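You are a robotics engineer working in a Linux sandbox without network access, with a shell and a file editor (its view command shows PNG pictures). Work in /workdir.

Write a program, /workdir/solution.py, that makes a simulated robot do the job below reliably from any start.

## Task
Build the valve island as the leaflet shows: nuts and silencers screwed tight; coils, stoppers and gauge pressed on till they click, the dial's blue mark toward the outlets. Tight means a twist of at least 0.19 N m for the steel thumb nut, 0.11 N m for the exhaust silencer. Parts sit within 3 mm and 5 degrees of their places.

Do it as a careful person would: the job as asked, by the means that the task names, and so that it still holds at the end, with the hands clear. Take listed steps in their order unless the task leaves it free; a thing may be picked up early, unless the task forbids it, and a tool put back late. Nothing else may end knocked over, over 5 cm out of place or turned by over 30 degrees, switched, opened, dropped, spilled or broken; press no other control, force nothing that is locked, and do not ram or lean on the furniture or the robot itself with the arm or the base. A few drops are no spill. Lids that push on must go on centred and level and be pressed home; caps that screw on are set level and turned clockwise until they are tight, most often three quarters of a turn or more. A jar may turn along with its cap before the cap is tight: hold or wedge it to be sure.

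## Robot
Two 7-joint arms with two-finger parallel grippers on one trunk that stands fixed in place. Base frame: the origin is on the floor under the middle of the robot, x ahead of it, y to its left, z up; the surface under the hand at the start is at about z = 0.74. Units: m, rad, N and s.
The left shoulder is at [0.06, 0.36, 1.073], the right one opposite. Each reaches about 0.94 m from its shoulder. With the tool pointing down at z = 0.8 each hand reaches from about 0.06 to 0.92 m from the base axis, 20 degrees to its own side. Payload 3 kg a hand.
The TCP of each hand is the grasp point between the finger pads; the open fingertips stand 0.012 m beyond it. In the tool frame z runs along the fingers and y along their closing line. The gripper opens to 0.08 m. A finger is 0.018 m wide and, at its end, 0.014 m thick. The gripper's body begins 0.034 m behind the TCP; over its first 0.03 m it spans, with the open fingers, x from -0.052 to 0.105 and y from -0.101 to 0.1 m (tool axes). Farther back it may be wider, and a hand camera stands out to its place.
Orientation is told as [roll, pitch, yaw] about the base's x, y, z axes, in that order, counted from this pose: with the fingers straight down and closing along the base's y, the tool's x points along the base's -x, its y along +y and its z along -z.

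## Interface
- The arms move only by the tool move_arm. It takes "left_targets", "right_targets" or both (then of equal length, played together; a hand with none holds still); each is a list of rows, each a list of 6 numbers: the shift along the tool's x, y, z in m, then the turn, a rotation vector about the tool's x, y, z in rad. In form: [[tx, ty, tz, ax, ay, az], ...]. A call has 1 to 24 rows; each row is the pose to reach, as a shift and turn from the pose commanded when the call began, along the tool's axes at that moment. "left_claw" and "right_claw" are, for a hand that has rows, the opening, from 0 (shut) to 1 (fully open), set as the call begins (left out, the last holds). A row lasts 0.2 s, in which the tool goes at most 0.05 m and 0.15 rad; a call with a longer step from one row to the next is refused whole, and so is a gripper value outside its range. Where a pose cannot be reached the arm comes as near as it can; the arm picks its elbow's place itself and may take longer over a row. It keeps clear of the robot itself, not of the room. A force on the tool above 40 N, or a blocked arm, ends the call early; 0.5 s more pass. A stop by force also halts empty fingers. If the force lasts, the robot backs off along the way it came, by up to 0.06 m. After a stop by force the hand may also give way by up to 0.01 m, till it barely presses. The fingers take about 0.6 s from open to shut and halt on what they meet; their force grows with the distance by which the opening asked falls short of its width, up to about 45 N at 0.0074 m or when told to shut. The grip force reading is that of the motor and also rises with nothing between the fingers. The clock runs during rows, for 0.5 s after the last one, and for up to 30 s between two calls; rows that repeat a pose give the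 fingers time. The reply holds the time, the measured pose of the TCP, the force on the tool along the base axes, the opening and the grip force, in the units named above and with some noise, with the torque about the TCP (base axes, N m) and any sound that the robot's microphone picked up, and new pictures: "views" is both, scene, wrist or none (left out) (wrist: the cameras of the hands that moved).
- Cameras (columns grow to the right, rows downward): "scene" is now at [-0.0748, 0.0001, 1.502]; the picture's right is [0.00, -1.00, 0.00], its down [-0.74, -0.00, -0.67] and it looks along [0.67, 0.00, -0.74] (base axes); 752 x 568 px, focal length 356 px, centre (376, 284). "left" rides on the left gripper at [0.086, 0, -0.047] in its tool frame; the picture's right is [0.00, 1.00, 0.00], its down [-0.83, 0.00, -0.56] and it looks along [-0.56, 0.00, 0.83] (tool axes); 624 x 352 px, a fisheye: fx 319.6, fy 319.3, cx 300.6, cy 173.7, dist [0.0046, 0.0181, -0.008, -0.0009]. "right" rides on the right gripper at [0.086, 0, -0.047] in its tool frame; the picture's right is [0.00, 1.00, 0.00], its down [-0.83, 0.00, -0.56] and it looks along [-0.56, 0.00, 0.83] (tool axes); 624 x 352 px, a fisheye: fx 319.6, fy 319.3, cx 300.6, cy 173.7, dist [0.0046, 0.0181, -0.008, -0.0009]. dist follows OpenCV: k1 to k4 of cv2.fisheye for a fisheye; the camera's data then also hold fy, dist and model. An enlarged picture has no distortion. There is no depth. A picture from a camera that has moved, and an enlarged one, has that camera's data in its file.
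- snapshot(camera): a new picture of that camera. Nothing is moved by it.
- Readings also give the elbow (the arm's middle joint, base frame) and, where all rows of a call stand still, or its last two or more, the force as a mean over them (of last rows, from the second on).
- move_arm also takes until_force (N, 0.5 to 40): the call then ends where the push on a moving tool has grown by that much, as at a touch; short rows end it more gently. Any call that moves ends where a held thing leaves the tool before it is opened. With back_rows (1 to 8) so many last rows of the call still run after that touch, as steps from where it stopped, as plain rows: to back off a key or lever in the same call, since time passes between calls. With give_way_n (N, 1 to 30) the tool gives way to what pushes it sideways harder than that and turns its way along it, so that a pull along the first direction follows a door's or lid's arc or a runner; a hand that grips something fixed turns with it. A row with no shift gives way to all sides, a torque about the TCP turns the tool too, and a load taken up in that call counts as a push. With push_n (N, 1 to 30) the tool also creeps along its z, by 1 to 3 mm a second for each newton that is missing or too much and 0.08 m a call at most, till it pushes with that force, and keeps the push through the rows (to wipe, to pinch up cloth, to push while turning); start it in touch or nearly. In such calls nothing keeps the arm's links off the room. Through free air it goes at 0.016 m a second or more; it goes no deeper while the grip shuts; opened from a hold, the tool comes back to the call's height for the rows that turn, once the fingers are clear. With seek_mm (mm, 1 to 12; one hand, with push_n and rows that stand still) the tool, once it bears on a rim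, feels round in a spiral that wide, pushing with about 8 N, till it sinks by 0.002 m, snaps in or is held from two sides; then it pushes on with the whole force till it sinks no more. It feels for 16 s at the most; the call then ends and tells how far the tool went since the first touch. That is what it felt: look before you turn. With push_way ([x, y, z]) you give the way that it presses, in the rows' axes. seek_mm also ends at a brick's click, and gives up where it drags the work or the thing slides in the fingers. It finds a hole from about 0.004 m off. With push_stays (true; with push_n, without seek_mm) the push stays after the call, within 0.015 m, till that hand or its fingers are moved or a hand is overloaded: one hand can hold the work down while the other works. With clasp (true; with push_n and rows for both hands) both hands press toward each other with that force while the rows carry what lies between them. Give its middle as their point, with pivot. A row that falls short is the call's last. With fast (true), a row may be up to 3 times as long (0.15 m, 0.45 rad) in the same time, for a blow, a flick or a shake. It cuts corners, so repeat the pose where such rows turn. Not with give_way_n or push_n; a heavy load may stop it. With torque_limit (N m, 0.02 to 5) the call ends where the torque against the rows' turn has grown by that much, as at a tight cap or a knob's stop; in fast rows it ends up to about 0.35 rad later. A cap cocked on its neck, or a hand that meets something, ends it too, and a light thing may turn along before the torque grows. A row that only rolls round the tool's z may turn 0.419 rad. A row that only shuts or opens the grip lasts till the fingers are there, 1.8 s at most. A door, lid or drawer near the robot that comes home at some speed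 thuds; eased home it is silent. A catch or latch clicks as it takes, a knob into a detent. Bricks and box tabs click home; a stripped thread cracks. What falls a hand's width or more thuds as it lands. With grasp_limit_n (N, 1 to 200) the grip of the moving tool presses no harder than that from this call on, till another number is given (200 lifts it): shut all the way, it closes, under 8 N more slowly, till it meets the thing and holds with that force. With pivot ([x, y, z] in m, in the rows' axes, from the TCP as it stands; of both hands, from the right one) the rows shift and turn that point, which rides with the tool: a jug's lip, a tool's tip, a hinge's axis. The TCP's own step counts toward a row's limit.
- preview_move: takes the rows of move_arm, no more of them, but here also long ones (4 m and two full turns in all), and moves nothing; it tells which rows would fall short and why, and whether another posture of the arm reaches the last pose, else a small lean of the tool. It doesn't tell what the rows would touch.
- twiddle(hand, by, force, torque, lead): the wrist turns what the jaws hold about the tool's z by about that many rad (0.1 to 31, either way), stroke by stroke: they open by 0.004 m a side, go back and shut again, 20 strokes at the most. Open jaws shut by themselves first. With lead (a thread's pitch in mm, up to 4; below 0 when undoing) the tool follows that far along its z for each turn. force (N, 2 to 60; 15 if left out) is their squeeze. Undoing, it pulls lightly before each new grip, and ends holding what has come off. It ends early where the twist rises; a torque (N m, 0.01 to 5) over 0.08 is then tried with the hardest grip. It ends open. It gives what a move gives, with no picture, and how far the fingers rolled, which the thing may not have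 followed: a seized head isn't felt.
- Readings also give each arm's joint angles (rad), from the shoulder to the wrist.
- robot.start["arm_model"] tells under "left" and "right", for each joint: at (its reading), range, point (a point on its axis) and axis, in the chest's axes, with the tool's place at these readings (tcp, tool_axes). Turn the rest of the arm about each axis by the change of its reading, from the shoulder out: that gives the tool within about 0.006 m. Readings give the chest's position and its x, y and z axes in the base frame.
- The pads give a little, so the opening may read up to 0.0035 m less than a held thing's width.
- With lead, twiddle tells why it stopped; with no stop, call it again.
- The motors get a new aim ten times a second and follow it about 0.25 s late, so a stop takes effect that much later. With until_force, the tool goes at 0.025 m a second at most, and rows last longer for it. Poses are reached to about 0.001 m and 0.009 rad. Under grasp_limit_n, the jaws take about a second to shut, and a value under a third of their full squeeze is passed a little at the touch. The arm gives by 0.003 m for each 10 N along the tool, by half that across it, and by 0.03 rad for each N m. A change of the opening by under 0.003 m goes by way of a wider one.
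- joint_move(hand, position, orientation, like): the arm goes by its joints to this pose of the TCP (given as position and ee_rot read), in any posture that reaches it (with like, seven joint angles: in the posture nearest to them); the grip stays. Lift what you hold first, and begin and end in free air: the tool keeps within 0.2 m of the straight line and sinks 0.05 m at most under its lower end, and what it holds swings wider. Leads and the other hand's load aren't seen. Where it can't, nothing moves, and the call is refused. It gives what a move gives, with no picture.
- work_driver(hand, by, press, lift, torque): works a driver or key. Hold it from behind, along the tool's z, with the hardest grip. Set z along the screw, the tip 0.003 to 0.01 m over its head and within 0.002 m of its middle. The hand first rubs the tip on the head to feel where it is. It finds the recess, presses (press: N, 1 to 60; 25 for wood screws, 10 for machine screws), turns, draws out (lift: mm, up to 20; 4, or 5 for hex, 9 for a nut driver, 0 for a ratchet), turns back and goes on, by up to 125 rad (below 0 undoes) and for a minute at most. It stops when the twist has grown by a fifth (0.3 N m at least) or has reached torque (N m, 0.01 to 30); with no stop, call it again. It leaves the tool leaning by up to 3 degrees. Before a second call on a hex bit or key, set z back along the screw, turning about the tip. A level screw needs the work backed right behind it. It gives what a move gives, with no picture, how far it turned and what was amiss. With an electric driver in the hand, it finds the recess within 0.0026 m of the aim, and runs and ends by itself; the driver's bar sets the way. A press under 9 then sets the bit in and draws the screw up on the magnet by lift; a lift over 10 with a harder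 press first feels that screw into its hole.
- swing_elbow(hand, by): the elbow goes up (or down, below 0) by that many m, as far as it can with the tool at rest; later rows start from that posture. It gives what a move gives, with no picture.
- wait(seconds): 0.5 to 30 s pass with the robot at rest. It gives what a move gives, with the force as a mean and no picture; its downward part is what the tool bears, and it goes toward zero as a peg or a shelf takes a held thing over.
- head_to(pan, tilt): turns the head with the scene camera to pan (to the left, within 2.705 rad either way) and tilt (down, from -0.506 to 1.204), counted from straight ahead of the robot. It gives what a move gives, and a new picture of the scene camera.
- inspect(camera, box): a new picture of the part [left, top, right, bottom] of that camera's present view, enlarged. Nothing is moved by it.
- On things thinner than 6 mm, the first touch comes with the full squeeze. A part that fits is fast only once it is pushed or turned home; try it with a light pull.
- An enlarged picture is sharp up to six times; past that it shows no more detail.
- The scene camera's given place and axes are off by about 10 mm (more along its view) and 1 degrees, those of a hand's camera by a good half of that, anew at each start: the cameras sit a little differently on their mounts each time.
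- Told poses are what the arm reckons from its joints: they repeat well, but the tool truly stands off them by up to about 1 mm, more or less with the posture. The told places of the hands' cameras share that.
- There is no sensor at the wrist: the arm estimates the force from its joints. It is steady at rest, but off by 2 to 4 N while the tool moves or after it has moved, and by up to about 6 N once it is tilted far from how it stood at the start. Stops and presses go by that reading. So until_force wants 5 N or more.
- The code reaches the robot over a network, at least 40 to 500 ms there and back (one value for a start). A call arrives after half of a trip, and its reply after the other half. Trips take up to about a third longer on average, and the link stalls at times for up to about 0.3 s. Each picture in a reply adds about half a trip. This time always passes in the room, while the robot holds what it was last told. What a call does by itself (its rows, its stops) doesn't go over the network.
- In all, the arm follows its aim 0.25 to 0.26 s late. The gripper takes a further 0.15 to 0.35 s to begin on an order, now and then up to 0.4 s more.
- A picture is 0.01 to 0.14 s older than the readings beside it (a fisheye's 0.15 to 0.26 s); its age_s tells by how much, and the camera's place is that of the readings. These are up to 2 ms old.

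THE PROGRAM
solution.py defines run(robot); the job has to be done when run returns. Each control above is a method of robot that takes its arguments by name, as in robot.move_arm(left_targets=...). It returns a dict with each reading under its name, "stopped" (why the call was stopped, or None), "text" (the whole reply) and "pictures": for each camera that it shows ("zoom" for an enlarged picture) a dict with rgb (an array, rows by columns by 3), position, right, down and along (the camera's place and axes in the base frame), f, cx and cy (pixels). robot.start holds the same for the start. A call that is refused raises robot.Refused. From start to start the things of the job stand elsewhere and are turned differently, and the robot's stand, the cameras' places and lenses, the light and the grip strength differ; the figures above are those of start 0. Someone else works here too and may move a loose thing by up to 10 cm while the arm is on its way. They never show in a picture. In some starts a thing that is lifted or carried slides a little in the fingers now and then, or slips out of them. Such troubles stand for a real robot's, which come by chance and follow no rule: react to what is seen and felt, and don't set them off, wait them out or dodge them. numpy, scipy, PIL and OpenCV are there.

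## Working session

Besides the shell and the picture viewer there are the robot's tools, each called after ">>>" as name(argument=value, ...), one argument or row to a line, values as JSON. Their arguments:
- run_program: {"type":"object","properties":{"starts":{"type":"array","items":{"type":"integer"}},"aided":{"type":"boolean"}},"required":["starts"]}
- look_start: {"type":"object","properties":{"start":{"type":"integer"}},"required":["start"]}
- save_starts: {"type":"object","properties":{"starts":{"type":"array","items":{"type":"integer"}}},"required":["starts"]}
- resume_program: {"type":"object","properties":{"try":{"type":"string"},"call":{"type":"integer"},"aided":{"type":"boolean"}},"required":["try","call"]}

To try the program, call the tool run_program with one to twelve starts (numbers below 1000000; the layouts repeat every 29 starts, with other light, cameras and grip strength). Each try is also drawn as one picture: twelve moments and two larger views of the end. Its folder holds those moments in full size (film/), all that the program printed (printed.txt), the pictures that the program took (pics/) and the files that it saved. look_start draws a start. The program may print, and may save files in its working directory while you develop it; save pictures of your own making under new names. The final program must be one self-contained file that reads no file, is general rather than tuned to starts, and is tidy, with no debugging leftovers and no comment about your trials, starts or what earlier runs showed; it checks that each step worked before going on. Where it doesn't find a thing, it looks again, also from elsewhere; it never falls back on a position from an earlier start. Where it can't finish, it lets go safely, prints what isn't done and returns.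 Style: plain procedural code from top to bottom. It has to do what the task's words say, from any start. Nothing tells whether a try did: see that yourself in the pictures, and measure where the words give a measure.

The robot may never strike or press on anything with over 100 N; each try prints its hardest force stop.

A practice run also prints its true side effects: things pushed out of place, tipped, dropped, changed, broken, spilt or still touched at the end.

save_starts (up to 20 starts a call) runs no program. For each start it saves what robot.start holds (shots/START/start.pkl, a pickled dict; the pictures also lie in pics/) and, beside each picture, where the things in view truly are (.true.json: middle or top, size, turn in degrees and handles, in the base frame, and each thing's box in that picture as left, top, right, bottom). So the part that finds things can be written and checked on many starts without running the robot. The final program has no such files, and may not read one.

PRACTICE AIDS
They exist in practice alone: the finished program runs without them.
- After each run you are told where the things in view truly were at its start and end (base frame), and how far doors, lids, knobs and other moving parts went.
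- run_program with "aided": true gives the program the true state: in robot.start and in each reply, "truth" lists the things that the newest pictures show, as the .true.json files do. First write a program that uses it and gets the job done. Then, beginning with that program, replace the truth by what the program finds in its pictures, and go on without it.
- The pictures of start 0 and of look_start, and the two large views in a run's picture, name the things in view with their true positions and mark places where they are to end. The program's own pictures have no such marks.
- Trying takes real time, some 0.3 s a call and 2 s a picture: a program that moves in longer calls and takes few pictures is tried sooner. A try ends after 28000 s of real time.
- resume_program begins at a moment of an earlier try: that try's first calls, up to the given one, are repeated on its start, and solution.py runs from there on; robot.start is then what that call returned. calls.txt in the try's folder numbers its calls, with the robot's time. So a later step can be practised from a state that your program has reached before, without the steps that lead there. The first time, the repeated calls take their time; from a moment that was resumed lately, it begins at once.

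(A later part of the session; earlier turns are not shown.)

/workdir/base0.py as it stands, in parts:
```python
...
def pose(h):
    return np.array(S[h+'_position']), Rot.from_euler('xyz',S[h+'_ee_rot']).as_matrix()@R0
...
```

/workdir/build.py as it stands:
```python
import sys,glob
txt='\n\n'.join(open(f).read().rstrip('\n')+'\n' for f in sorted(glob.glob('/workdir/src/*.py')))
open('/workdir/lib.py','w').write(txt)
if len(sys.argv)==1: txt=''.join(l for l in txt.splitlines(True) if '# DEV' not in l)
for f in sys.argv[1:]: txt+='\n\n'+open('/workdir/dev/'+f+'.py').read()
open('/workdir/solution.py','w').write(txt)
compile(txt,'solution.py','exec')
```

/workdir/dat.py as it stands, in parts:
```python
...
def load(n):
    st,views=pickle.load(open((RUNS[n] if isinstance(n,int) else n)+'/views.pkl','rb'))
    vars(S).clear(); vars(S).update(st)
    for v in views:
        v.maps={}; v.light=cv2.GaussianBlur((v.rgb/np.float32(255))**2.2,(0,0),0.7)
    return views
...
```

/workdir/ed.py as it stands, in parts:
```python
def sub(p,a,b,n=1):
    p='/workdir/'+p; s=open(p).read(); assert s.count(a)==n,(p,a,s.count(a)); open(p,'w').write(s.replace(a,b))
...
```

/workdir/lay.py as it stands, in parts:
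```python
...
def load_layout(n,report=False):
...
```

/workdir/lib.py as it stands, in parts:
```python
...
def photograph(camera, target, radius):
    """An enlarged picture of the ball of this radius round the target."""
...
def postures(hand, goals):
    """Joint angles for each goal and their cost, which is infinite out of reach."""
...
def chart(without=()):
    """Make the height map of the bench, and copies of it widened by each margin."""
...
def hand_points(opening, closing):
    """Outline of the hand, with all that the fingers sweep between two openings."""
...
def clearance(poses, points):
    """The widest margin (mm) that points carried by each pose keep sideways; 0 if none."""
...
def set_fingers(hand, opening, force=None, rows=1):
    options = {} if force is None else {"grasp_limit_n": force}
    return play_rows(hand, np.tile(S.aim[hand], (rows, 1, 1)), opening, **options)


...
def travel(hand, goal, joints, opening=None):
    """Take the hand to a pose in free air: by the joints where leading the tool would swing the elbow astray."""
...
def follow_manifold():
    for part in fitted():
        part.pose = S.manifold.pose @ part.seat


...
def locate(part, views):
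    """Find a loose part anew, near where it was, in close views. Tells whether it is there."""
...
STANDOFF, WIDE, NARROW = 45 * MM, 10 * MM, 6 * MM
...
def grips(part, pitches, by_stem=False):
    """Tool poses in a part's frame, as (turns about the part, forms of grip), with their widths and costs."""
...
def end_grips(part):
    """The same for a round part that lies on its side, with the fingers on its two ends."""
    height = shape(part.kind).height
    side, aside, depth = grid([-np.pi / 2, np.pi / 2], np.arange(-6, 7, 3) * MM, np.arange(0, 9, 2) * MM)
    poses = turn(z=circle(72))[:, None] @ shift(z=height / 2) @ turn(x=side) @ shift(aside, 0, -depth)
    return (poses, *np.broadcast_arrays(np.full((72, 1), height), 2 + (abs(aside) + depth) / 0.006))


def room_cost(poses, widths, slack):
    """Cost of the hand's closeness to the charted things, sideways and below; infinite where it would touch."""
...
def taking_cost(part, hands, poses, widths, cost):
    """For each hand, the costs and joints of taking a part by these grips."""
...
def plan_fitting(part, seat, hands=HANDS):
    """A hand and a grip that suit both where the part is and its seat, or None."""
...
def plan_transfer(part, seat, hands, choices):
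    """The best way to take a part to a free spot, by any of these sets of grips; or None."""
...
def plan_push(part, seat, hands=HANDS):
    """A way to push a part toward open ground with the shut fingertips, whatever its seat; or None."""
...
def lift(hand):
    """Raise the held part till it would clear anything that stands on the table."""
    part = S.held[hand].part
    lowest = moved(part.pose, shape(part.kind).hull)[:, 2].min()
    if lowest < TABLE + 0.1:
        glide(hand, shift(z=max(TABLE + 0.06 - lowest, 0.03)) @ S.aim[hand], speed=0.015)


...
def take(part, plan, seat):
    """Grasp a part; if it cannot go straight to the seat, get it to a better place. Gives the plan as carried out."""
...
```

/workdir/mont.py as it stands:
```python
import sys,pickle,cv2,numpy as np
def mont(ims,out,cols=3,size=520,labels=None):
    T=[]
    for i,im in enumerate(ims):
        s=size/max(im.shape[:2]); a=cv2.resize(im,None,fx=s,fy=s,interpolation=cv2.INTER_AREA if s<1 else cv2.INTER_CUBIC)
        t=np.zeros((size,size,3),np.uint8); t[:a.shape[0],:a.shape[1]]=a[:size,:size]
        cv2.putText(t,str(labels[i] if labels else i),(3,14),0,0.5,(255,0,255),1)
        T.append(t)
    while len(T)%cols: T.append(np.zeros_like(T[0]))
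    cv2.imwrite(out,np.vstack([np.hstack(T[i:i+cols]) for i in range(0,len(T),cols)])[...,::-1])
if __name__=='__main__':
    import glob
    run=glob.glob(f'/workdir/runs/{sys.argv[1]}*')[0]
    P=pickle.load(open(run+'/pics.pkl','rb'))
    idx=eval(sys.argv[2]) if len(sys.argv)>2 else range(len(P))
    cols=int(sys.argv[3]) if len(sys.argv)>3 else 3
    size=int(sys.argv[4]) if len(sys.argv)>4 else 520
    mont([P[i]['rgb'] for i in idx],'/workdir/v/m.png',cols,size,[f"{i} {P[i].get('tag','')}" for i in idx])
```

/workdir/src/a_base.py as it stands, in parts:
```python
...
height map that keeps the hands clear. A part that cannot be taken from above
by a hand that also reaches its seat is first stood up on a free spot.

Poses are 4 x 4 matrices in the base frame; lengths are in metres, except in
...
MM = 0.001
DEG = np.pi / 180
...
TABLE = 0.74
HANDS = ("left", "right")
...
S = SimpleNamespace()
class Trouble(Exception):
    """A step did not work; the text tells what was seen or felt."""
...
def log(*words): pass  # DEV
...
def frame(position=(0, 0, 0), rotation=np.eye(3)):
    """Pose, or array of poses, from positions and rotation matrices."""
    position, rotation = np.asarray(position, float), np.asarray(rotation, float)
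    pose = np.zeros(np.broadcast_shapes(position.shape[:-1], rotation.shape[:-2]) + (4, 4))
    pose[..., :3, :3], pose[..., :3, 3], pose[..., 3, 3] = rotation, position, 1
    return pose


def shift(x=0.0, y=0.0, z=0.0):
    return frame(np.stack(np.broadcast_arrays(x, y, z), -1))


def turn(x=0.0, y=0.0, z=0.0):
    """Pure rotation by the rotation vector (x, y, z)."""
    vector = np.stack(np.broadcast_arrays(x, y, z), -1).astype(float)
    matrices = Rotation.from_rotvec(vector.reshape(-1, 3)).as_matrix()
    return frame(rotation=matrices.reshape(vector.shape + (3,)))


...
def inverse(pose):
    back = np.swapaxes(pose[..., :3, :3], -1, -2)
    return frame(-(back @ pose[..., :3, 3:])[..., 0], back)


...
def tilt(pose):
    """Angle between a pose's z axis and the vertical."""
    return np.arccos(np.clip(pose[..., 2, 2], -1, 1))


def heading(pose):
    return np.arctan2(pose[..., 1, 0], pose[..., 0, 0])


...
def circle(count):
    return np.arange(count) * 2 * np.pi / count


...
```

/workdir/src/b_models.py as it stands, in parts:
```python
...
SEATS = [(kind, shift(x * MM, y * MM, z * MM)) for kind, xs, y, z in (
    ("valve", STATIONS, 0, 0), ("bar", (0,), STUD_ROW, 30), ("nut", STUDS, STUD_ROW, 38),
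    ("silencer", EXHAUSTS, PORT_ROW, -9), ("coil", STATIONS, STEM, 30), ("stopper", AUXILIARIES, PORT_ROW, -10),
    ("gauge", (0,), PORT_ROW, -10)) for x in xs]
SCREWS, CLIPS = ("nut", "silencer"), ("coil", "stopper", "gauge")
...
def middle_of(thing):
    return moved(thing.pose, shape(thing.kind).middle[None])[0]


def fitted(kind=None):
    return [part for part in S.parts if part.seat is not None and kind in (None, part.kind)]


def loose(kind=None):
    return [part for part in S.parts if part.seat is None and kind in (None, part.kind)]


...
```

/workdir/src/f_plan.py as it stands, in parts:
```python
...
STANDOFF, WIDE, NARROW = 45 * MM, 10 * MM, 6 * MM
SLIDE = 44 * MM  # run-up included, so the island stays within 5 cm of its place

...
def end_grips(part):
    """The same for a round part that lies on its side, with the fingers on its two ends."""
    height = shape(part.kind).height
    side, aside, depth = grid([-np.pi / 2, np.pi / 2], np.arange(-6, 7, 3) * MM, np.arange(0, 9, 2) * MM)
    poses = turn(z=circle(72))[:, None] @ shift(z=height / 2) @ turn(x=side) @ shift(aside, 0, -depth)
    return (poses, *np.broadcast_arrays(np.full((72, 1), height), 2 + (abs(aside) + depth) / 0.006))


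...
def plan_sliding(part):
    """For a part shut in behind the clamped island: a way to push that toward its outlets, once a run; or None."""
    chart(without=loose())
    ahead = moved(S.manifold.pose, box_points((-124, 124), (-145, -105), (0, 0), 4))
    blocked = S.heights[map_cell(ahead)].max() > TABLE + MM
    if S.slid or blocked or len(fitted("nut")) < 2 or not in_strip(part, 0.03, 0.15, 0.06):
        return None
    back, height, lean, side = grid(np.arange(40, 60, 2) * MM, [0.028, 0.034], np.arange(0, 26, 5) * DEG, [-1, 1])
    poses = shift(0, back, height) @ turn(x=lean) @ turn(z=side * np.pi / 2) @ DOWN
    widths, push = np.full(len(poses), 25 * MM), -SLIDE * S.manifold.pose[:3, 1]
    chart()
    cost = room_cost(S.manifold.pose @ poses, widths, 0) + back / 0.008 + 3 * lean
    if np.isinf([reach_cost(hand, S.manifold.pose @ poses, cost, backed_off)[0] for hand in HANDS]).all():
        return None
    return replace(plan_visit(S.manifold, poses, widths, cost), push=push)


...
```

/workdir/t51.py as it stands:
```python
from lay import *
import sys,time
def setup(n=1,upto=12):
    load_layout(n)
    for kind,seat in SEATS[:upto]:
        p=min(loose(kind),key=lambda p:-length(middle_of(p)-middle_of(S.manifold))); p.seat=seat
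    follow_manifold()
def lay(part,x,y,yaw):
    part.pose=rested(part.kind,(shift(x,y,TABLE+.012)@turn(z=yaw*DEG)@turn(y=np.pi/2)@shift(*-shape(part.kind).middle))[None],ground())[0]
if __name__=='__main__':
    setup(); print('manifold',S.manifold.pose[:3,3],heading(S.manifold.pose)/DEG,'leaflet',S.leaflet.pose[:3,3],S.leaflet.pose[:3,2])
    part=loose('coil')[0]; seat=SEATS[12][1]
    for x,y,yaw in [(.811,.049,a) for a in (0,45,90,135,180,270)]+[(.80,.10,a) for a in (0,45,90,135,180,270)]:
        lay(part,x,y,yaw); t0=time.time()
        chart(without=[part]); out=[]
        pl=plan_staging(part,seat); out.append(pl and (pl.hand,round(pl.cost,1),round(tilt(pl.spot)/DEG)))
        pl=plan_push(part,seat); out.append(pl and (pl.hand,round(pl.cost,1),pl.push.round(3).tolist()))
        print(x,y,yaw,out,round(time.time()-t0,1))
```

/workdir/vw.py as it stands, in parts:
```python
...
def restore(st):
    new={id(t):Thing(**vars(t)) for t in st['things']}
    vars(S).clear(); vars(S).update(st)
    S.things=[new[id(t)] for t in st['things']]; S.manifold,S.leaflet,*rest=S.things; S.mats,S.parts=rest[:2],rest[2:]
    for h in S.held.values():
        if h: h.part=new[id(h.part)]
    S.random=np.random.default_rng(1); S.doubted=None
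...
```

```bash
cd /workdir && cat > dev/exp7.py <<'EOF'
# ======== experiment: end grips; a coil let fall behind the island
_ME = int(_os.getcwd().split('start')[-1])
if _ME in (150, 158): _LIMIT = 0
_make_way, _plan_staging, _job_steps, _line_up = make_way, plan_staging, job_steps, line_up
_TODO = dict(end=True, drop=True)
def make_way():
    global plan_staging
    if _TODO.pop('end', None):
        for part in loose():
            if part.pose is not None and part.kind in SCREWS + CLIPS and abs(tilt(part.pose) / DEG - 90) < 15:
                plan_staging = lambda part, seat, hands=HANDS: plan_transfer(part, seat, hands, [end_grips(part)])
                try:
                    plan = plan_staging(part, None); log('EXP end grip', part.kind, plan and plan.cost)
                    if plan:
                        take(part, plan, None); log('EXP laid at', middle_of(part), tilt(part.pose) / DEG)
                        view = photograph(plan.hand, middle_of(part), 0.08); ok = locate(part, [view]); log('EXP found', ok, ok and middle_of(part), ok and tilt(part.pose) / DEG)
                finally: plan_staging = _plan_staging
    _make_way()
def job_steps():
    return [s for k, s in enumerate(_job_steps()) if s[0] not in ('silencer', 'gauge', 'stopper') and k != 8]
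def line_up(hand, plan):
    held = S.held[hand]
    if held.part.kind == 'coil' and len(fitted('coil')) == 3 and _TODO.pop('drop', None):
        lift(hand)
        x, y = {145: (30, 62), 146: (-20, 70), 153: (50, 66), 157: (0, 75)}[_ME]
        target = S.manifold.pose @ shift(x * MM, y * MM, 0.02) @ inverse(SEATS[9][1]) @ frame(SEATS[9][1][:3, 3], plan.seat[:3, :3])
        target = frame(target[:3, 3]) @ turn(y=-0.25) @ frame(rotation=target[:3, :3])
        goal = target @ inverse(held.pose); goal[2, 3] = S.manifold.pose[2, 3] + 0.075
        joints, cost = postures(hand, goal[None]); log('EXP drop', goal[:3, 3], cost)
        travel(hand, goal, joints[0]); set_fingers(hand, 0.06, rows=4); S.held[hand] = None
        raise Trouble('EXP coil let fall')
    return _line_up(hand, plan)
EOF
cat > t55.py <<'EOF'
from t52 import *
for n,(x,y) in {0:(30,62),1:(-20,70),8:(50,66),12:(0,75)}.items():
    load_layout(n)
    for kind,seat in SEATS[:12]: loose(kind)[0].seat=seat
    follow_manifold(); part=loose('coil')[0]; plan=plan_fitting(part,SEATS[12][1])
    if not plan: part.pose=shift(.6,.25,TABLE+.008); plan=plan_fitting(part,SEATS[12][1])
    target = S.manifold.pose @ shift(x * MM, y * MM, 0.02) @ inverse(SEATS[9][1]) @ frame(SEATS[9][1][:3, 3], plan.seat[:3, :3])
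    target = frame(target[:3, 3]) @ turn(y=-0.25) @ frame(rotation=target[:3, :3])
    goal=target@plan.grip; goal[2,3]=S.manifold.pose[2,3]+.075; chart(without=[part])
    print(n,plan.hand,goal[:3,3],goal[:3,2],postures(plan.hand,goal[None])[1],clearance(goal[None],hand_points(.06,.024)))
EOF
python3 t55.py new
```

```text
0 left [ 0.78 -0.01  0.84] [ 0.25 -0.   -0.97] [0.] [2.]
1 right [0.77 0.02 0.84] [ 0.25 -0.   -0.97] [0.] [7.]
8 right [ 0.77 -0.17  0.84] [ 0.25  0.   -0.97] [0.] [1.]
12 left [0.83 0.1  0.84] [ 0.25  0.   -0.97] [0.] [4.]
```

```bash
cd /workdir && sed -i 's/set_fingers(hand, 0.06, rows=4)/set_fingers(hand, 0.036, rows=4)/; s/S.manifold.pose\[2, 3\] + 0.075/S.manifold.pose[2, 3] + 0.08/' dev/exp7.py && python3 build.py hooks exp7 && rm -f dev/resume.txt; cp /tmp/final_025.py /workdir/final_025.py.bak
```

```text
(no output)
```

>>> run_program(
  starts=[145,146,157,150,158],
  aided=true,
)

```text
start 145: the program ran to its end; ended at 1685 s after 538 calls; force stops 0; side effects: none; picture: runs/027_start145/film.png
truly, at the start (base frame, m): valve manifold middle [0.694, 0.027, 0.778], turned -91.0 degrees; solenoid valve middle [0.62, 0.306, 0.771], turned -1.0 degrees; solenoid valve middle [0.54, 0.329, 0.771], turned -11.0 degrees; solenoid valve middle [0.62, 0.362, 0.771], turned -85.0 degrees; solenoid valve middle [0.695, 0.24, 0.771], turned -173.0 degrees; clamp bar middle [0.477, 0.042, 0.744], turned 117.0 degrees; valve coil middle [0.754, 0.201, 0.752], turned 121.0 degrees; valve coil middle [0.743, 0.546, 0.752], turned 166.0 degrees; valve coil middle [0.699, 0.435, 0.76], turned -98.0 degrees; valve coil middle [0.627, 0.45, 0.76], turned 40.0 degrees; steel thumb nut middle [0.676, -0.134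, 0.76], turned -58.0 degrees; exhaust silencer middle [0.801, 0.178, 0.76], turned 7.0 degrees; blanking stopper middle [0.658, -0.21, 0.761], turned 6.0 degrees; steel thumb nut middle [0.679, -0.311, 0.76], turned -171.0 degrees; exhaust silencer middle [0.705, -0.416, 0.76], turned 15.0 degrees; blanking stopper middle [0.591, -0.013, 0.753], turned 7.0 degrees
truly, at the end (base frame, m): valve manifold middle [0.661, 0.028, 0.778], turned -92.0 degrees; solenoid valve middle [0.691, 0.007, 0.789], turned -92.0 degrees; solenoid valve middle [0.695, 0.087, 0.789], turned -92.0 degrees; solenoid valve middle [0.693, 0.047, 0.789], turned -92.0 degrees; solenoid valve middle [0.691, -0.033, 0.789], turned -92.0 degrees; clamp bar middle [0.679, 0.027, 0.8], turned 88.0 degrees; valve coil middle [0.813, -0.009, 0.752], turned 158.0 degrees; valve coil middle [0.709, 0.086, 0.809], turned 149.0 degrees; valve coil middle [0.705, 0.007, 0.809], turned -144.0 degrees; valve coil middle [0.707, 0.047, 0.809], turned 5.0 degrees; steel thumb nut middle [0.682, 0.13, 0.817], turned 138.0 degrees; exhaust silencer middle [0.801, 0.178, 0.76], turned 7.0 degrees; blanking stopper middle [0.658, -0.21, 0.761], turned 6.0 degrees; steel thumb nut middle [0.675, -0.074, 0.816], turned 71.0 degrees; exhaust silencer middle [0.705, -0.416, 0.76], turned 15.0 degrees; blanking stopper middle [0.455, 0.17, 0.753], turned 157.0 degrees
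Trouble: EXP coil let fall.
Trouble: no hand finds room to take a coil.
Trouble: no hand finds room to take a coil.
Trouble: no hand finds room to take a coil.
Trouble: no hand finds room to take a coil.
Trouble: no hand finds room to take a coil.
Trouble: no hand finds room to take a coil.
Trouble: no hand finds room to take a coil.
Trouble: no hand finds room to take a coil.
Trouble: no hand finds room to take a coil.
Trouble: no hand finds room to take the coil.
Trouble: no hand finds room to take a coil.
Not done: coil

start 146: the program ran to its end; ended at 1074 s after 444 calls; force stops 0; side effects: none; picture: runs/027_start146/film.png
truly, at the start (base frame, m): valve manifold middle [0.677, 0.0, 0.778], turned -90.0 degrees; solenoid valve middle [0.699, 0.296, 0.771], turned 179.0 degrees; solenoid valve middle [0.943, 0.301, 0.763], turned 175.0 degrees; solenoid valve middle [0.788, 0.254, 0.771], turned -106.0 degrees; solenoid valve middle [0.736, 0.481, 0.763], turned -162.0 degrees; clamp bar middle [0.525, 0.231, 0.752], turned 107.0 degrees; valve coil middle [0.78, 0.106, 0.752], turned -68.0 degrees; valve coil middle [0.612, 0.213, 0.76], turned 153.0 degrees; valve coil middle [0.669, 0.455, 0.752], turned 142.0 degrees; valve coil middle [0.55, 0.051, 0.752], turned -41.0 degrees; steel thumb nut middle [0.689, -0.255, 0.76], turned 27.0 degrees; exhaust silencer middle [0.495, -0.22, 0.76], turned -168.0 degrees; blanking stopper middle [0.584, -0.033, 0.753], turned 16.0 degrees; steel thumb nut middle [0.49, 0.047, 0.752], turned 64.0 degrees; exhaust silencer middle [0.532, -0.114, 0.76], turned -6.0 degrees; blanking stopper middle [0.818, -0.217, 0.753], turned 114.0 degrees
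truly, at the end (base frame, m): valve manifold middle [0.644, -0.003, 0.778], turned -91.0 degrees; solenoid valve middle [0.675, -0.023, 0.789], turned -91.0 degrees; solenoid valve middle [0.675, -0.063, 0.789], turned -90.0 degrees; solenoid valve middle [0.676, 0.057, 0.789], turned -91.0 degrees; solenoid valve middle [0.675, 0.017, 0.789], turned -91.0 degrees; clamp bar middle [0.662, -0.003, 0.8], turned 89.0 degrees; valve coil middle [0.689, -0.063, 0.809], turned 136.0 degrees; valve coil middle [0.689, -0.023, 0.809], turned 153.0 degrees; valve coil middle [0.69, 0.057, 0.809], turned 98.0 degrees; valve coil middle [0.689, 0.017, 0.809], turned 173.0 degrees; steel thumb nut middle [0.66, -0.105, 0.816], turned 5.0 degrees; exhaust silencer middle [0.495, -0.22, 0.76], turned -168.0 degrees; blanking stopper middle [0.468, -0.026, 0.748], turned 91.0 degrees; steel thumb nut middle [0.662, 0.099, 0.817], turned 98.0 degrees; exhaust silencer middle [0.532, -0.114, 0.76], turned -6.0 degrees; blanking stopper middle [0.818, -0.217, 0.753], turned 114.0 degrees
Trouble: EXP coil let fall.
Trouble: the stopper has left the fingers.
The valve island is built.

start 157: the program ran to its end; ended at 1282 s after 493 calls; force stops 0; side effects: none; picture: runs/027_start157/film.png
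truly, at the start (base frame, m): valve manifold middle [0.728, 0.1, 0.778], turned -90.0 degrees; solenoid valve middle [0.621, 0.312, 0.771], turned -114.0 degrees; solenoid valve middle [0.785, 0.42, 0.771], turned 2.0 degrees; solenoid valve middle [0.895, 0.488, 0.767], turned -104.0 degrees; solenoid valve middle [0.706, 0.256, 0.763], turned 89.0 degrees; clamp bar middle [0.844, 0.566, 0.744], turned 172.0 degrees; valve coil middle [0.594, 0.204, 0.752], turned -112.0 degrees; valve coil middle [0.728, 0.458, 0.76], turned -87.0 degrees; valve coil middle [0.632, 0.538, 0.752], turned -3.0 degrees; valve coil middle [0.644, 0.44, 0.76], turned -142.0 degrees; steel thumb nut middle [0.624, 0.08, 0.752], turned -43.0 degrees; exhaust silencer middle [0.652, -0.083, 0.768], turned 86.0 degrees; blanking stopper middle [0.567, -0.119, 0.753], turned -155.0 degrees; steel thumb nut middle [0.595, -0.202, 0.76], turned 25.0 degrees; exhaust silencer middle [0.864, -0.144, 0.768], turned -126.0 degrees; blanking stopper middle [0.703, -0.282, 0.761], turned 116.0 degrees
truly, at the end (base frame, m): valve manifold middle [0.726, 0.1, 0.778], turned -91.0 degrees; solenoid valve middle [0.758, 0.159, 0.789], turned -91.0 degrees; solenoid valve middle [0.758, 0.119, 0.789], turned -90.0 degrees; solenoid valve middle [0.757, 0.04, 0.789], turned -91.0 degrees; solenoid valve middle [0.757, 0.079, 0.789], turned -90.0 degrees; clamp bar middle [0.744, 0.099, 0.8], turned 89.0 degrees; valve coil middle [0.772, 0.119, 0.809], turned -144.0 degrees; valve coil middle [0.772, 0.159, 0.809], turned 138.0 degrees; valve coil middle [0.771, 0.039, 0.809], turned 148.0 degrees; valve coil middle [0.771, 0.079, 0.809], turned -51.0 degrees; steel thumb nut middle [0.744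, 0.201, 0.816], turned 23.0 degrees; exhaust silencer middle [0.652, -0.083, 0.768], turned 86.0 degrees; blanking stopper middle [0.567, -0.119, 0.753], turned -155.0 degrees; steel thumb nut middle [0.743, -0.003, 0.816], turned -54.0 degrees; exhaust silencer middle [0.864, -0.144, 0.768], turned -126.0 degrees; blanking stopper middle [0.703, -0.282, 0.761], turned 116.0 degrees
Trouble: the valve has left the fingers.
Trouble: EXP coil let fall.
Trouble: the coil has left the fingers.
Trouble: the coil has left the fingers.
The valve island is built.

start 150: the program ran to its end; ended at 61 s after 33 calls; force stops 0; side effects: none; picture: runs/027_start150/film.png
truly, at the start (base frame, m): valve manifold middle [0.468, 0.087, 0.778], turned 160.0 degrees; solenoid valve middle [0.789, 0.513, 0.763], turned -100.0 degrees; solenoid valve middle [0.561, 0.552, 0.763], turned -21.0 degrees; solenoid valve middle [0.427, 0.305, 0.763], turned -135.0 degrees; solenoid valve middle [0.788, 0.416, 0.771], turned 135.0 degrees; clamp bar middle [0.578, 0.333, 0.752], turned -106.0 degrees; valve coil middle [0.676, 0.302, 0.76], turned 19.0 degrees; valve coil middle [0.683, 0.589, 0.752], turned 36.0 degrees; valve coil middle [0.778, 0.113, 0.752], turned -120.0 degrees; valve coil middle [0.685, 0.411, 0.76], turned -61.0 degrees; steel thumb nut middle [0.767, 0.171, 0.752], turned 49.0 degrees; exhaust silencer middle [0.743, -0.15, 0.768], turned -136.0 degrees; blanking stopper middle [0.62, -0.356, 0.747], turned 173.0 degrees; steel thumb nut middle [0.77, 0.03, 0.752], turned -73.0 degrees; exhaust silencer middle [0.826, -0.219, 0.76], turned -93.0 degrees; blanking stopper middle [0.811, 0.027, 0.753], turned 76.0 degrees
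truly, at the end (base frame, m): valve manifold middle [0.468, 0.087, 0.778], turned 160.0 degrees; solenoid valve middle [0.789, 0.513, 0.763], turned -100.0 degrees; solenoid valve middle [0.561, 0.552, 0.763], turned -21.0 degrees; solenoid valve middle [0.427, 0.305, 0.763], turned -135.0 degrees; solenoid valve middle [0.788, 0.416, 0.771], turned 135.0 degrees; clamp bar middle [0.578, 0.333, 0.752], turned -106.0 degrees; valve coil middle [0.676, 0.302, 0.76], turned 19.0 degrees; valve coil middle [0.683, 0.589, 0.752], turned 36.0 degrees; valve coil middle [0.778, 0.113, 0.752], turned -120.0 degrees; valve coil middle [0.685, 0.411, 0.76], turned -61.0 degrees; steel thumb nut middle [0.767, 0.171, 0.752], turned 49.0 degrees; exhaust silencer middle [0.743, -0.15, 0.768], turned -136.0 degrees; blanking stopper middle [0.62, -0.356, 0.747], turned 173.0 degrees; steel thumb nut middle [0.77, 0.03, 0.752], turned -73.0 degrees; exhaust silencer middle [0.826, -0.219, 0.76], turned -93.0 degrees; blanking stopper middle [0.811, 0.027, 0.753], turned 76.0 degrees
Not done: valve, valve, valve, valve, bar, nut, nut, nut, coil, coil, coil, coil

start 158: the program ran to its end; ended at 146 s after 53 calls; force stops 0; side effects: none; picture: runs/027_start158/film.png
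truly, at the start (base frame, m): valve manifold middle [0.657, 0.029, 0.778], turned -22.0 degrees; solenoid valve middle [0.525, 0.299, 0.77], turned 98.0 degrees; solenoid valve middle [0.445, 0.206, 0.763], turned -20.0 degrees; solenoid valve middle [0.83, 0.3, 0.768], turned 113.0 degrees; solenoid valve middle [0.586, 0.503, 0.763], turned 67.0 degrees; clamp bar middle [0.605, 0.302, 0.752], turned -79.0 degrees; valve coil middle [0.492, 0.409, 0.752], turned 127.0 degrees; valve coil middle [0.696, 0.226, 0.76], turned 34.0 degrees; valve coil middle [0.747, 0.496, 0.752], turned -90.0 degrees; valve coil middle [0.689, 0.497, 0.752], turned -4.0 degrees; steel thumb nut middle [0.582, -0.127, 0.76], turned -176.0 degrees; exhaust silencer middle [0.522, -0.297, 0.768], turned -76.0 degrees; blanking stopper middle [0.919, -0.276, 0.753], turned -84.0 degrees; steel thumb nut middle [0.536, -0.135, 0.76], turned -99.0 degrees; exhaust silencer middle [0.472, -0.196, 0.751], turned 8.0 degrees; blanking stopper middle [0.74, -0.157, 0.761], turned -174.0 degrees
truly, at the end (base frame, m): valve manifold middle [0.657, 0.029, 0.778], turned -22.0 degrees; solenoid valve middle [0.525, 0.299, 0.77], turned 98.0 degrees; solenoid valve middle [0.445, 0.206, 0.763], turned -20.0 degrees; solenoid valve middle [0.83, 0.3, 0.768], turned 113.0 degrees; solenoid valve middle [0.586, 0.503, 0.763], turned 67.0 degrees; clamp bar middle [0.605, 0.302, 0.752], turned -79.0 degrees; valve coil middle [0.492, 0.409, 0.752], turned 127.0 degrees; valve coil middle [0.696, 0.226, 0.76], turned 34.0 degrees; valve coil middle [0.747, 0.496, 0.752], turned -90.0 degrees; valve coil middle [0.689, 0.497, 0.752], turned -4.0 degrees; steel thumb nut middle [0.582, -0.127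, 0.76], turned -176.0 degrees; exhaust silencer middle [0.522, -0.297, 0.768], turned -76.0 degrees; blanking stopper middle [0.919, -0.276, 0.753], turned -84.0 degrees; steel thumb nut middle [0.536, -0.135, 0.76], turned -99.0 degrees; exhaust silencer middle [0.416, -0.04, 0.751], turned 22.0 degrees; blanking stopper middle [0.74, -0.157, 0.761], turned -174.0 degrees
Not done: valve, valve, valve, valve, bar, nut, nut, nut, coil, coil, coil, coil
```

```bash
cd /workdir && cp /tmp/final_025.py solution.py; for r in 145 146; do echo == $r; grep -nE "EXP|slid |plan |TROUBLE|pop|snap" runs/027_start$r/log.txt | sed -n '/EXP drop/,$p' | cut -c1-210 | head -22; grep -B4 -A3 " slid " runs/027_start$r/log.txt | cut -c1-330; done; for r in 150 158 157; do echo == $r; grep -E "EXP|shut|hold " runs/027_start$r/log.txt | head -9 | cut -c1-200; done
```

```text
== 145
398:[351 v67 940s r1139 c168] EXP drop [0.7808, -0.0064, 0.8455] [0.]
400:[353 v67 946s r1145 c169] TROUBLE EXP coil let fall 
416:[367 v73 1003s r1215 c202] plan stopper left stage 0.48 [0.591, -0.0131, 0.7525] [  0.     0.   -18.4   -1.55   4.84  35.55]
432:[386 v74 1055s r1264 c208] slid [0.6861, 0.0257, 0.7655]
437:[392 v78 1073s r1301 c231] TROUBLE no hand finds room to take a coil 
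444:[406 v87 1142s r1376 c264] TROUBLE no hand finds room to take a coil 
451:[420 v96 1202s r1446 c295] TROUBLE no hand finds room to take a coil 
458:[434 v105 1261s r1512 c327] TROUBLE no hand finds room to take a coil 
465:[448 v114 1319s r1581 c357] TROUBLE no hand finds room to take a coil 
472:[462 v123 1379s r1653 c390] TROUBLE no hand finds room to take a coil 
479:[476 v132 1439s r1722 c421] TROUBLE no hand finds room to take a coil 
486:[490 v141 1499s r1793 c453] TROUBLE no hand finds room to take a coil 
493:[504 v150 1559s r1865 c486] TROUBLE no hand finds room to take a coil 
507:[522 v160 1624s r1940 c514] TROUBLE no hand finds room to take the coil 
514:[537 v169 1675s r2000 c534] TROUBLE no hand finds room to take a coil 
[380 v74 1036s r1244 c204] feel 14.5 9.0
[381 v74 1038s r1249 c208] led 0.09 True True
[384 v74 1050s r1256 c208]    > move_arm [([-0.2, 0.5, 1.4], 0.07, 0.0)]
[385 v74 1053s r1262 c208]    > move_arm [([15.8, -1.6, -0.3], -0.22, 0.1)]
[386 v74 1055s r1264 c208] slid [0.6861, 0.0257, 0.7655]
[386 v74 1055s r1264 c208] led 0.39 True True
[390 v77 1060s r1271 c209] manifold scene 0.79 [-1.7   6.85  0.    0.   -0.   -0.72]
[390 v77 1060s r1276 c214] led 0.21 True True
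== 146
397:[348 v66 793s r1021 c166] EXP drop [0.7735, 0.0188, 0.8462] [0.]
399:[350 v66 798s r1025 c166] TROUBLE EXP coil let fall 
413:[363 v72 853s r1100 c202] plan stopper right stage 0.41 [0.5845, -0.0322, 0.7529] [   0.      0.    -20.6     0.     -0.   -176.31]
420:[369 v72 868s r1112 c203] TROUBLE the stopper has left the fingers 
426:[378 v75 899s r1152 c216] slid [0.6679, -0.0006, 0.7661]
441:[390 v81 948s r1213 c244] plan coil left stage 8.67 [0.7969, 0.0449, 0.7513] [  1.34   7.89 -13.4   88.16  74.44 -67.65]
464:[409 v84 999s r1263 c254] plan coil left stage 4.89 [0.4669, 0.1037, 0.7508] [  1.57   9.37 -17.8   47.34  40.07 -90.94]
485:[428 v87 1040s r1302 c261] plan coil left fit 2.2 [0.4269, 0.113, 0.7521] [  0.     0.   -24.4    0.    -0.    31.97]
497:[437 v88 1060s r1320 c263]    > move_arm ['heard: snap', 'stopped in row 7 (left hand): the force on the tool changed by as much as was asked', ([-2.4, -1.5, 0.0], 0.16, 20.2)]
[373 v75 873s r1120 c204] manifold scene 0.82 [ 1.3  -1.13  0.    0.    0.   -0.2 ]
[373 v75 873s r1133 c216] led 0.18 True True
[376 v75 895s r1144 c216]    > move_arm [([-0.2, 0.5, 0.3], 0.14, 0.0)]
[377 v75 898s r1150 c216]    > move_arm [([17.6, -0.2, 0.7], 0.25, 0.1)]
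[378 v75 899s r1152 c216] slid [0.6679, -0.0006, 0.7661]
[378 v75 899s r1152 c216] led 0.11 True True
[382 v78 904s r1158 c217] manifold scene 0.81 [ 2.82  6.8  -0.   -0.    0.   -0.33]
[382 v78 904s r1163 c222] led 0.4 True True
== 150
[33 v15 61s r125 c43] EXP end grip stopper None
== 158
[31 v15 69s r144 c49] EXP end grip silencer 12.19262390498751
[40 v17 120s r180 c57] shut silencer 0.0395
[43 v18 125s r187 c58] hold 0.76 0.19 [-1.33 -0.15 -0.59 -0.01 -0.    0.01]
[49 v18 137s r195 c58] EXP laid at [0.4223, -0.0382, 0.7529] 89.8749275770842
[50 v19 137s r197 c59] EXP found True [0.4159, -0.0409, 0.7514] 91.78689956161561
== 157
[32 v15 75s r161 c61] EXP end grip coil None
[39 v17 124s r196 c72] shut valve 0.056
[42 v18 128s r204 c73] hold 0.91 0.56 [ 0.59 -0.75 -0.39  0.04  0.46 -0.01]
[57 v21 162s r239 c83] shut valve 0.056
[60 v22 168s r249 c84] hold 0.92 0.6 [ 0.59 -0.05  0.55  0.04  0.26 -0.02]
[78 v26 209s r293 c96] shut valve 0.0558
[82 v27 217s r305 c98] hold 0.9 0.62 [ 1.46 -0.19  0.09  0.03 -0.03 -0.02]
[97 v30 258s r346 c112] shut valve 0.024
[102 v31 268s r365 c114] hold 1.0 0.54 [ 0.48 -0.64  0.06  0.   -0.02 -0.02]
```

```bash
cd /workdir && cat vw.py | head -20; cat > t56.py <<'EOF'
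from t52 import *
def st(run,k):
    s,d=pickle.load(open(f'/workdir/runs/{run}/vw/{k}.pkl','rb')); restore(s); chart()
st('027_start145',159)
part=[p for p in loose('coil')][0]; seat=SEATS[12][1]
print(middle_of(part),part.pose[:3,2],'manifold',S.manifold.pose[:3,3],'leaflet',S.leaflet.pose[:3,3],heading(S.leaflet.pose)/DEG,[ (p.kind,middle_of(p).round(3)) for p in loose() if p.pose is not None])
home=S.manifold.pose
def diag(part):
    lean = 5 * round(tilt(part.pose) / DEG / 5); pitches = np.arange(-180, 180, 5); pitches = pitches[abs(abs(pitches) - lean) <= 60]
    poses,widths,cost=grips(part,pitches); keep=abs((part.pose @ poses[:, 0])[:, 2, 1]) < 0.3
    for name,(p,w,c) in (('side',(poses[keep],widths[keep],cost[keep])),('end',end_grips(part))):
        tools=part.pose@p; chart(without=[part]); room=room_cost(tools,w,WIDE); ok=np.isfinite(room)
        print(' ',name,'room',ok.sum(),'tilts',ok.any() and np.percentile(np.degrees(np.arccos(-tools[ok][:,2,2])),[0,50,100]).round(),'reach',{h:int(np.isfinite(t).sum()) for h,(t,j) in taking_cost(part,HANDS,p,w,c).items()})
for d in (0,.005,.01,.013):
    S.manifold.pose=shift(-d)@home; follow_manifold(); print(d); diag(part); pl=plan_staging(part,seat); pu=plan_push(part,seat); print('  ',pl and pl.cost,pu and pu.push)
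for run,k,kind in (('027_start150',14,'stopper'),('027_start157',15,'coil')):
    st(run,k)
    if k==14: S.parts and [restore(pickle.load(open(sorted(glob.glob(f'/workdir/runs/{run}/state_*.pkl'))[0],'rb')))]
    for p in loose(kind):
        if p.pose is not None and tilt(p.pose)>1: print(run,middle_of(p),p.pose[:3,2],[m.pose[:2,3] for m in S.mats]); diag(p)
EOF
python3 t56.py new
```

```text
import sys,glob,pickle
from lib import *
import lib
from mont import mont
np.set_printoptions(precision=2,suppress=True,linewidth=200)
def rundir(r): return sorted(glob.glob(f'/workdir/runs/{r}*'))[0] if not r.startswith('/') else r
def restore(st):
    new={id(t):Thing(**vars(t)) for t in st['things']}
    vars(S).clear(); vars(S).update(st)
    S.things=[new[id(t)] for t in st['things']]; S.manifold,S.leaflet,*rest=S.things; S.mats,S.parts=rest[:2],rest[2:]
    for h in S.held.values():
        if h: h.part=new[id(h.part)]
    S.random=np.random.default_rng(1); S.doubted=None
def getv(r,n,state=True):
    st,d=pickle.load(open(f'{rundir(r)}/vw/{n}.pkl','rb'))
    if state: restore(st)
    v=SimpleNamespace(**d); v.rgb=cv2.imdecode(v.png,1); v.maps={}; v.light=cv2.GaussianBlur((v.rgb/np.float32(255))**2.2,(0,0),0.7)
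    return v
def overlay(view,things=None,col=(255,0,255),img=None):
    im=(view.rgb if img is None else img).copy()
[ 0.81 -0.01  0.75] [ 0.  0. -1.] manifold [0.69 0.03 0.77] leaflet [0.83 0.09 0.74] -0.40203001073414996 [('silencer', array([0.8 , 0.18, 0.76])), ('silencer', array([ 0.71, -0.42,  0.76])), ('coil', array([ 0.81, -0.01,  0.75])), ('stopper', array([ 0.66, -0.21,  0.76])), ('stopper', array([0.46, 0.17, 0.75])), ('gauge', array([ 0.42, -0.  ,  0.76]))]
0
  side room 22 tilts [25. 25. 30.] reach {'left': 1, 'right': 1}
  end room 0 tilts False reach {'left': 0, 'right': 0}
   19.784674103910216 None
0.005
  side room 41 tilts [25. 25. 35.] reach {'left': 4, 'right': 4}
  end room 0 tilts False reach {'left': 0, 'right': 0}
   16.86923753075901 [0.01 0.03 0.  ]
0.01
  side room 61 tilts [25. 30. 40.] reach {'left': 7, 'right': 7}
  end room 0 tilts False reach {'left': 0, 'right': 0}
   16.823669993297493 None
0.013
  side room 78 tilts [25. 30. 40.] reach {'left': 16, 'right': 16}
  end room 0 tilts False reach {'left': 0, 'right': 0}
   16.134643877699737 [-0.   -0.04  0.  ]
027_start150 [ 0.62 -0.36  0.75] [0.02 0.99 0.11] [array([0.67, 0.37]), array([ 0.65, -0.17])]
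  side room 366 tilts [ 1. 14. 51.] reach {'left': 0, 'right': 356}
  end room 0 tilts False reach {'left': 0, 'right': 0}
027_start157 [0.63 0.53 0.75] [-0.05  1.    0.02] [array([0.73, 0.39]), array([ 0.73, -0.19])]
  side room 592 tilts [ 1. 14. 54.] reach {'left': 591, 'right': 0}
  end room 0 tilts False reach {'left': 0, 'right': 0}
```

```bash
cd /workdir && cat > e1.py <<'EOF'
from ed import *
sub('src/f_plan.py','SLIDE = 44 * MM  # run-up included, so the island stays within 5 cm of its place','SLIDE = 51 * MM  # with a run-up of over 5 mm in it, so the island stays within 5 cm of its place')
sub('src/f_plan.py','np.arange(0, 9, 2) * MM)\n    poses = turn(z=circle(72))','np.arange(0, 11, 2) * MM)\n    poses = turn(z=circle(72))')
sub('src/f_plan.py','np.arange(40, 60, 2) * MM','np.arange(42, 60, 2) * MM')
sub('src/a_base.py','''by a hand that also reaches its seat is first stood up on a free spot.
''','''by a hand that also reaches its seat is first stood up on a free spot; where
the hand has no room for that, things are moved out of its way.
''')
EOF
python3 e1.py && python3 build.py && python3 lint.py; awk 'length>120' solution.py; grep -n "DEV\|[^.]log(" solution.py; export OMP_NUM_THREADS=1 OPENBLAS_NUM_THREADS=1; (timeout 150 python3 t18.py '[0,1,3,5,7]' > v/a.txt 2>&1 &); timeout 150 python3 t18.py '[10,12,13,16,2]' > v/b.txt 2>&1; sleep 3; cat v/a.txt v/b.txt | cut -c1-260; diff /tmp/final_025.py solution.py; md5sum solution.py
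```

```text
unused top ['run'] dups []
plan_push unused {'seat'}
no docstring: []
2366 lines
0 17s gau R9p110[87>90 z0] R2p35[90>0 z0] R2
1 16s val L2p45[0>0 z0] L1
3 18s sil R1p30[0>0 z0] R1 | coi L5p55[85>7 z8] L2
5 15s sto R9p95[92>90 z0] L5p60[90>0 z8] L2
7 16s sil R7p65[91>0 z8] R1 | gau R1p20[0>0 z0] R2
10 46s WAY coil 1 | val L1p35[0>0 z0] R1 | val L9p95[92>90 z0] L4p60[90>4 z0] R1 | coi L5p20 | coi L1p5[0>0 z0] R2
12 26s val L1p30[9>0 z0] L1 | sil R1p20[0>0 z0] R0 | coi L12p80[87>14 z8] L2 | gau R9p95[59>90 z0] R2p35[90>0 z0] L2
13 17s sil L4p40[91>0 z0] L1 | sto R1p45[0>0 z0] R2
16 21s WAY coil 1 | WAY coil 1 | nut R11p125[169>90 z8] R4p60[90>0 z8] R1
2 30s val L1p30[1>0 z0] R1 | nut R2p35[0>0 z0] R1 | sil R1p5[0>0 z0] R0 | coi L7p10 | coi L2p35[26>0 z0] R2
6c6,7
< by a hand that also reaches its seat is first stood up on a free spot.
---
> by a hand that also reaches its seat is first stood up on a free spot; where
> the hand has no room for that, things are moved out of its way.
11c12
< from dataclasses import dataclass
---
> from dataclasses import dataclass, replace
353a355,360
> def in_strip(part, front, back, spare=0):
>     """Whether a part's middle lies between two values of the manifold's y, and within its length and the spare."""
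>     x, y, _ = moved(inverse(S.manifold.pose), middle_of(part)[None])[0]
>     return front < y < back and abs(x) < SOLIDS["manifold"][0].high[0] + spare
> 
> 
355,357c362,363
<     low, high = bounds(SOLIDS["manifold"][:1])
<     middle = moved(inverse(S.manifold.pose), middle_of(part)[None])[0]
<     return (middle[:2] > low[:2]).all() and (middle[:2] < high[:2]).all()
---
>     plate = SOLIDS["manifold"][0]
>     return in_strip(part, plate.low[1], plate.high[1])
1528a1535
> SLIDE = 51 * MM  # with a run-up of over 5 mm in it, so the island stays within 5 cm of its place
1572a1580,1587
> def end_grips(part):
>     """The same for a round part that lies on its side, with the fingers on its two ends."""
>     height = shape(part.kind).height
>     side, aside, depth = grid([-np.pi / 2, np.pi / 2], np.arange(-6, 7, 3) * MM, np.arange(0, 11, 2) * MM)
>     poses = turn(z=circle(72))[:, None] @ shift(z=height / 2) @ turn(x=side) @ shift(aside, 0, -depth)
>     return (poses, *np.broadcast_arrays(np.full((72, 1), height), 2 + (abs(aside) + depth) / 0.006))
> 
> 
1691c1706,1707
<         level_fingers = turn(z=np.arctan2(poses[which, 0, 1], poses[which, 1, 1]))
---
>         closing, any_way = poses[which, :3, 1], S.random.uniform(0, 2 * np.pi, count)
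>         level_fingers = turn(z=np.where(abs(closing[:, 2]) > 0.9, any_way, np.arctan2(closing[:, 0], closing[:, 1])))
1710a1727,1737
> def plan_transfer(part, seat, hands, choices):
>     """The best way to take a part to a free spot, by any of these sets of grips; or None."""
>     plans = []
>     for poses, widths, cost in choices:
>         for hand, (total, joints) in taking_cost(part, hands, poses, widths, cost).items():
>             able = np.isfinite(total)
>             if able.any():
>                 plans.append(plan_spot(part, seat, hand, poses[able], widths[able], total[able], joints[able]))
>     return min(filter(None, plans), key=lambda plan: plan.cost, default=None)
> 
> 
1716c1743
<     plans = []
---
>     choices = []
1720,1721c1747
<             level = abs((part.pose @ poses[:, 0])[:, 2, 1]) < 0.3
<             poses, widths, cost = poses[level], widths[level], cost[level]
---
>             keep = abs((part.pose @ poses[:, 0])[:, 2, 1]) < 0.3
1723,1729c1749,1754
<             coarse = np.argsort(cost[0] + 4 * S.random.random(poses.shape[1]))[:300]
<             poses, widths, cost = poses[:, coarse], widths[:, coarse], cost[:, coarse]
<         for hand, (total, joints) in taking_cost(part, hands, poses, widths, cost + 2 * by_stem).items():
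<             able = np.isfinite(total)
<             if able.any():
<                 plans.append(plan_spot(part, seat, hand, poses[able], widths[able], total[able], joints[able]))
<     return min(filter(None, plans), key=lambda plan: plan.cost, default=None)
---
>             keep = np.s_[:, np.argsort(cost[0] + 4 * S.random.random(poses.shape[1]))[:300]]
>         choices.append((poses[keep], widths[keep], cost[keep] + 2 * by_stem))
>     plan = plan_transfer(part, seat, hands, choices)
>     if plan is None and part.kind in SCREWS + CLIPS and abs(lean - 90) <= 15:
>         return plan_transfer(part, seat, hands, [end_grips(part)])
>     return plan
1745,1747c1770,1773
<     ring = middle + 0.04 * turn(z=circle(24))[:, :3, 0]
<     crowding = (S.heights[map_cell(ring + pushes[:, None])] > floor + 9 * MM).mean(1)
<     cost = abs(offside) / 0.02 + 3 * (1 + tools[:, 2, 2]) + 8 * crowding - 30 * length(pushes)
---
>     cost = abs(offside) / 0.02 + 3 * (1 + tools[:, 2, 2]) - 30 * length(pushes)
>     for radius, height in ((0.04, 0.009), (0.07, 0.04), (0.1, 0.04)):
>         ring = middle + radius * turn(z=circle(24))[:, :3, 0]
>         cost += 12 * (S.heights[map_cell(ring + pushes[:, None])] > floor + height).mean(1)
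1775a1802,1818
> def plan_sliding(part):
>     """For a part shut in behind the clamped island: a way to push that toward its outlets, once a run; or None."""
>     chart(without=loose())
>     ahead = moved(S.manifold.pose, box_points((-124, 124), (-145, -105), (0, 0), 4))
>     blocked = S.heights[map_cell(ahead)].max() > TABLE + MM
>     if S.slid or blocked or len(fitted("nut")) < 2 or not in_strip(part, 0.03, 0.15, 0.06):
>         return None
>     back, height, lean, side = grid(np.arange(42, 60, 2) * MM, [0.028, 0.034], np.arange(0, 26, 5) * DEG, [-1, 1])
>     poses = shift(0, back, height) @ turn(x=lean) @ turn(z=side * np.pi / 2) @ DOWN
>     widths, push = np.full(len(poses), 25 * MM), -SLIDE * S.manifold.pose[:3, 1]
>     chart()
>     cost = room_cost(S.manifold.pose @ poses, widths, 0) + back / 0.008 + 3 * lean
>     if np.isinf([reach_cost(hand, S.manifold.pose @ poses, cost, backed_off)[0] for hand in HANDS]).all():
>         return None
>     return replace(plan_visit(S.manifold, poses, widths, cost), push=push)
> 
> 
1939,1940c1982,1983
< def push_away(part, plan):
<     """Push a part along the ground with the shut fingertips."""
---
> def push_away(part, plan, force):
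>     """Push a thing along the ground with the fingertips, and with no more than this force."""
1942c1985
<     set_fingers(hand, 0, force=15)
---
>     set_fingers(hand, plan.width, force=15)
1944c1987
<     touch(hand, frame(plan.push) @ start, 7)
---
>     touch(hand, frame(plan.push) @ start, force)
2121a2165
>     S.slid = False  # whether the island has been pushed from its place
2136a2181,2192
> def in_the_way(part):
>     """For a part that no hand can take: another part, or else the island, and a plan to move it; or None."""
>     sliding = plan_sliding(part)
>     others = [other for other in loose() if other.pose is not None and other.kind != part.kind]
>     gaps = {other: length(middle_of(other) - middle_of(part)) for other in others}
>     for other in sorted(others, key=gaps.get):
>         hinders = gaps[other] < 0.1 or sliding and in_strip(other, -0.16, -0.093, 0.02)
>         if hinders and (plan := plan_staging(other, None)):
>             return other, plan
>     return (S.manifold, sliding) if sliding else None
> 
> 
2138c2194
<     """The part to take next for a seat, and a plan: one that lies on the manifold, the easiest, or one in the way."""
---
>     """What to move next for a seat, and a plan: a part on the manifold, the easiest one, or a thing in the way."""
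2150,2155c2206,2207
<         if planner is plan_staging:
<             others = [other for other in loose() if other.pose is not None and other.kind != kind]
<             gaps = {other: length(middle_of(other) - middle_of(parts[0])) for other in others}
<             for other in sorted(others, key=gaps.get):
<                 if gaps[other] < 0.1 and (plan := plan_staging(other, None)):
<                     return other, plan
---
>         if planner is plan_staging and (option := in_the_way(parts[0])):
>             return option
2158a2211,2219
> def slide_island(plan, kind):
>     """Push the island by the backs of its two middle valves, and see where it and the parts then are."""
>     travel(plan.hand, backed_off(S.manifold.pose @ plan.grip), plan.joints, plan.width)
>     S.slid, S.doubted = True, kind
>     push_away(S.manifold, plan, 30)
>     follow_manifold()
>     survey_again()
> 
> 
2163c2224
<         push_away(part, plan)
---
>         push_away(part, plan, 7)
2184c2245,2248
<         plan = take(part, plan, seat if part.kind == kind else None)
---
>         if part is S.manifold:
>             slide_island(plan, kind)
>         else:
>             plan = take(part, plan, seat if part.kind == kind else None)
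1150834dac920f1ab396aef148e3cea1  solution.py
```

```bash
cd /workdir && cp solution.py /tmp/final_028.py && cp solution.py final_028.py.bak && rm -rf /tmp/src_028 && cp -r src /tmp/src_028
```

```text
(no output)
```

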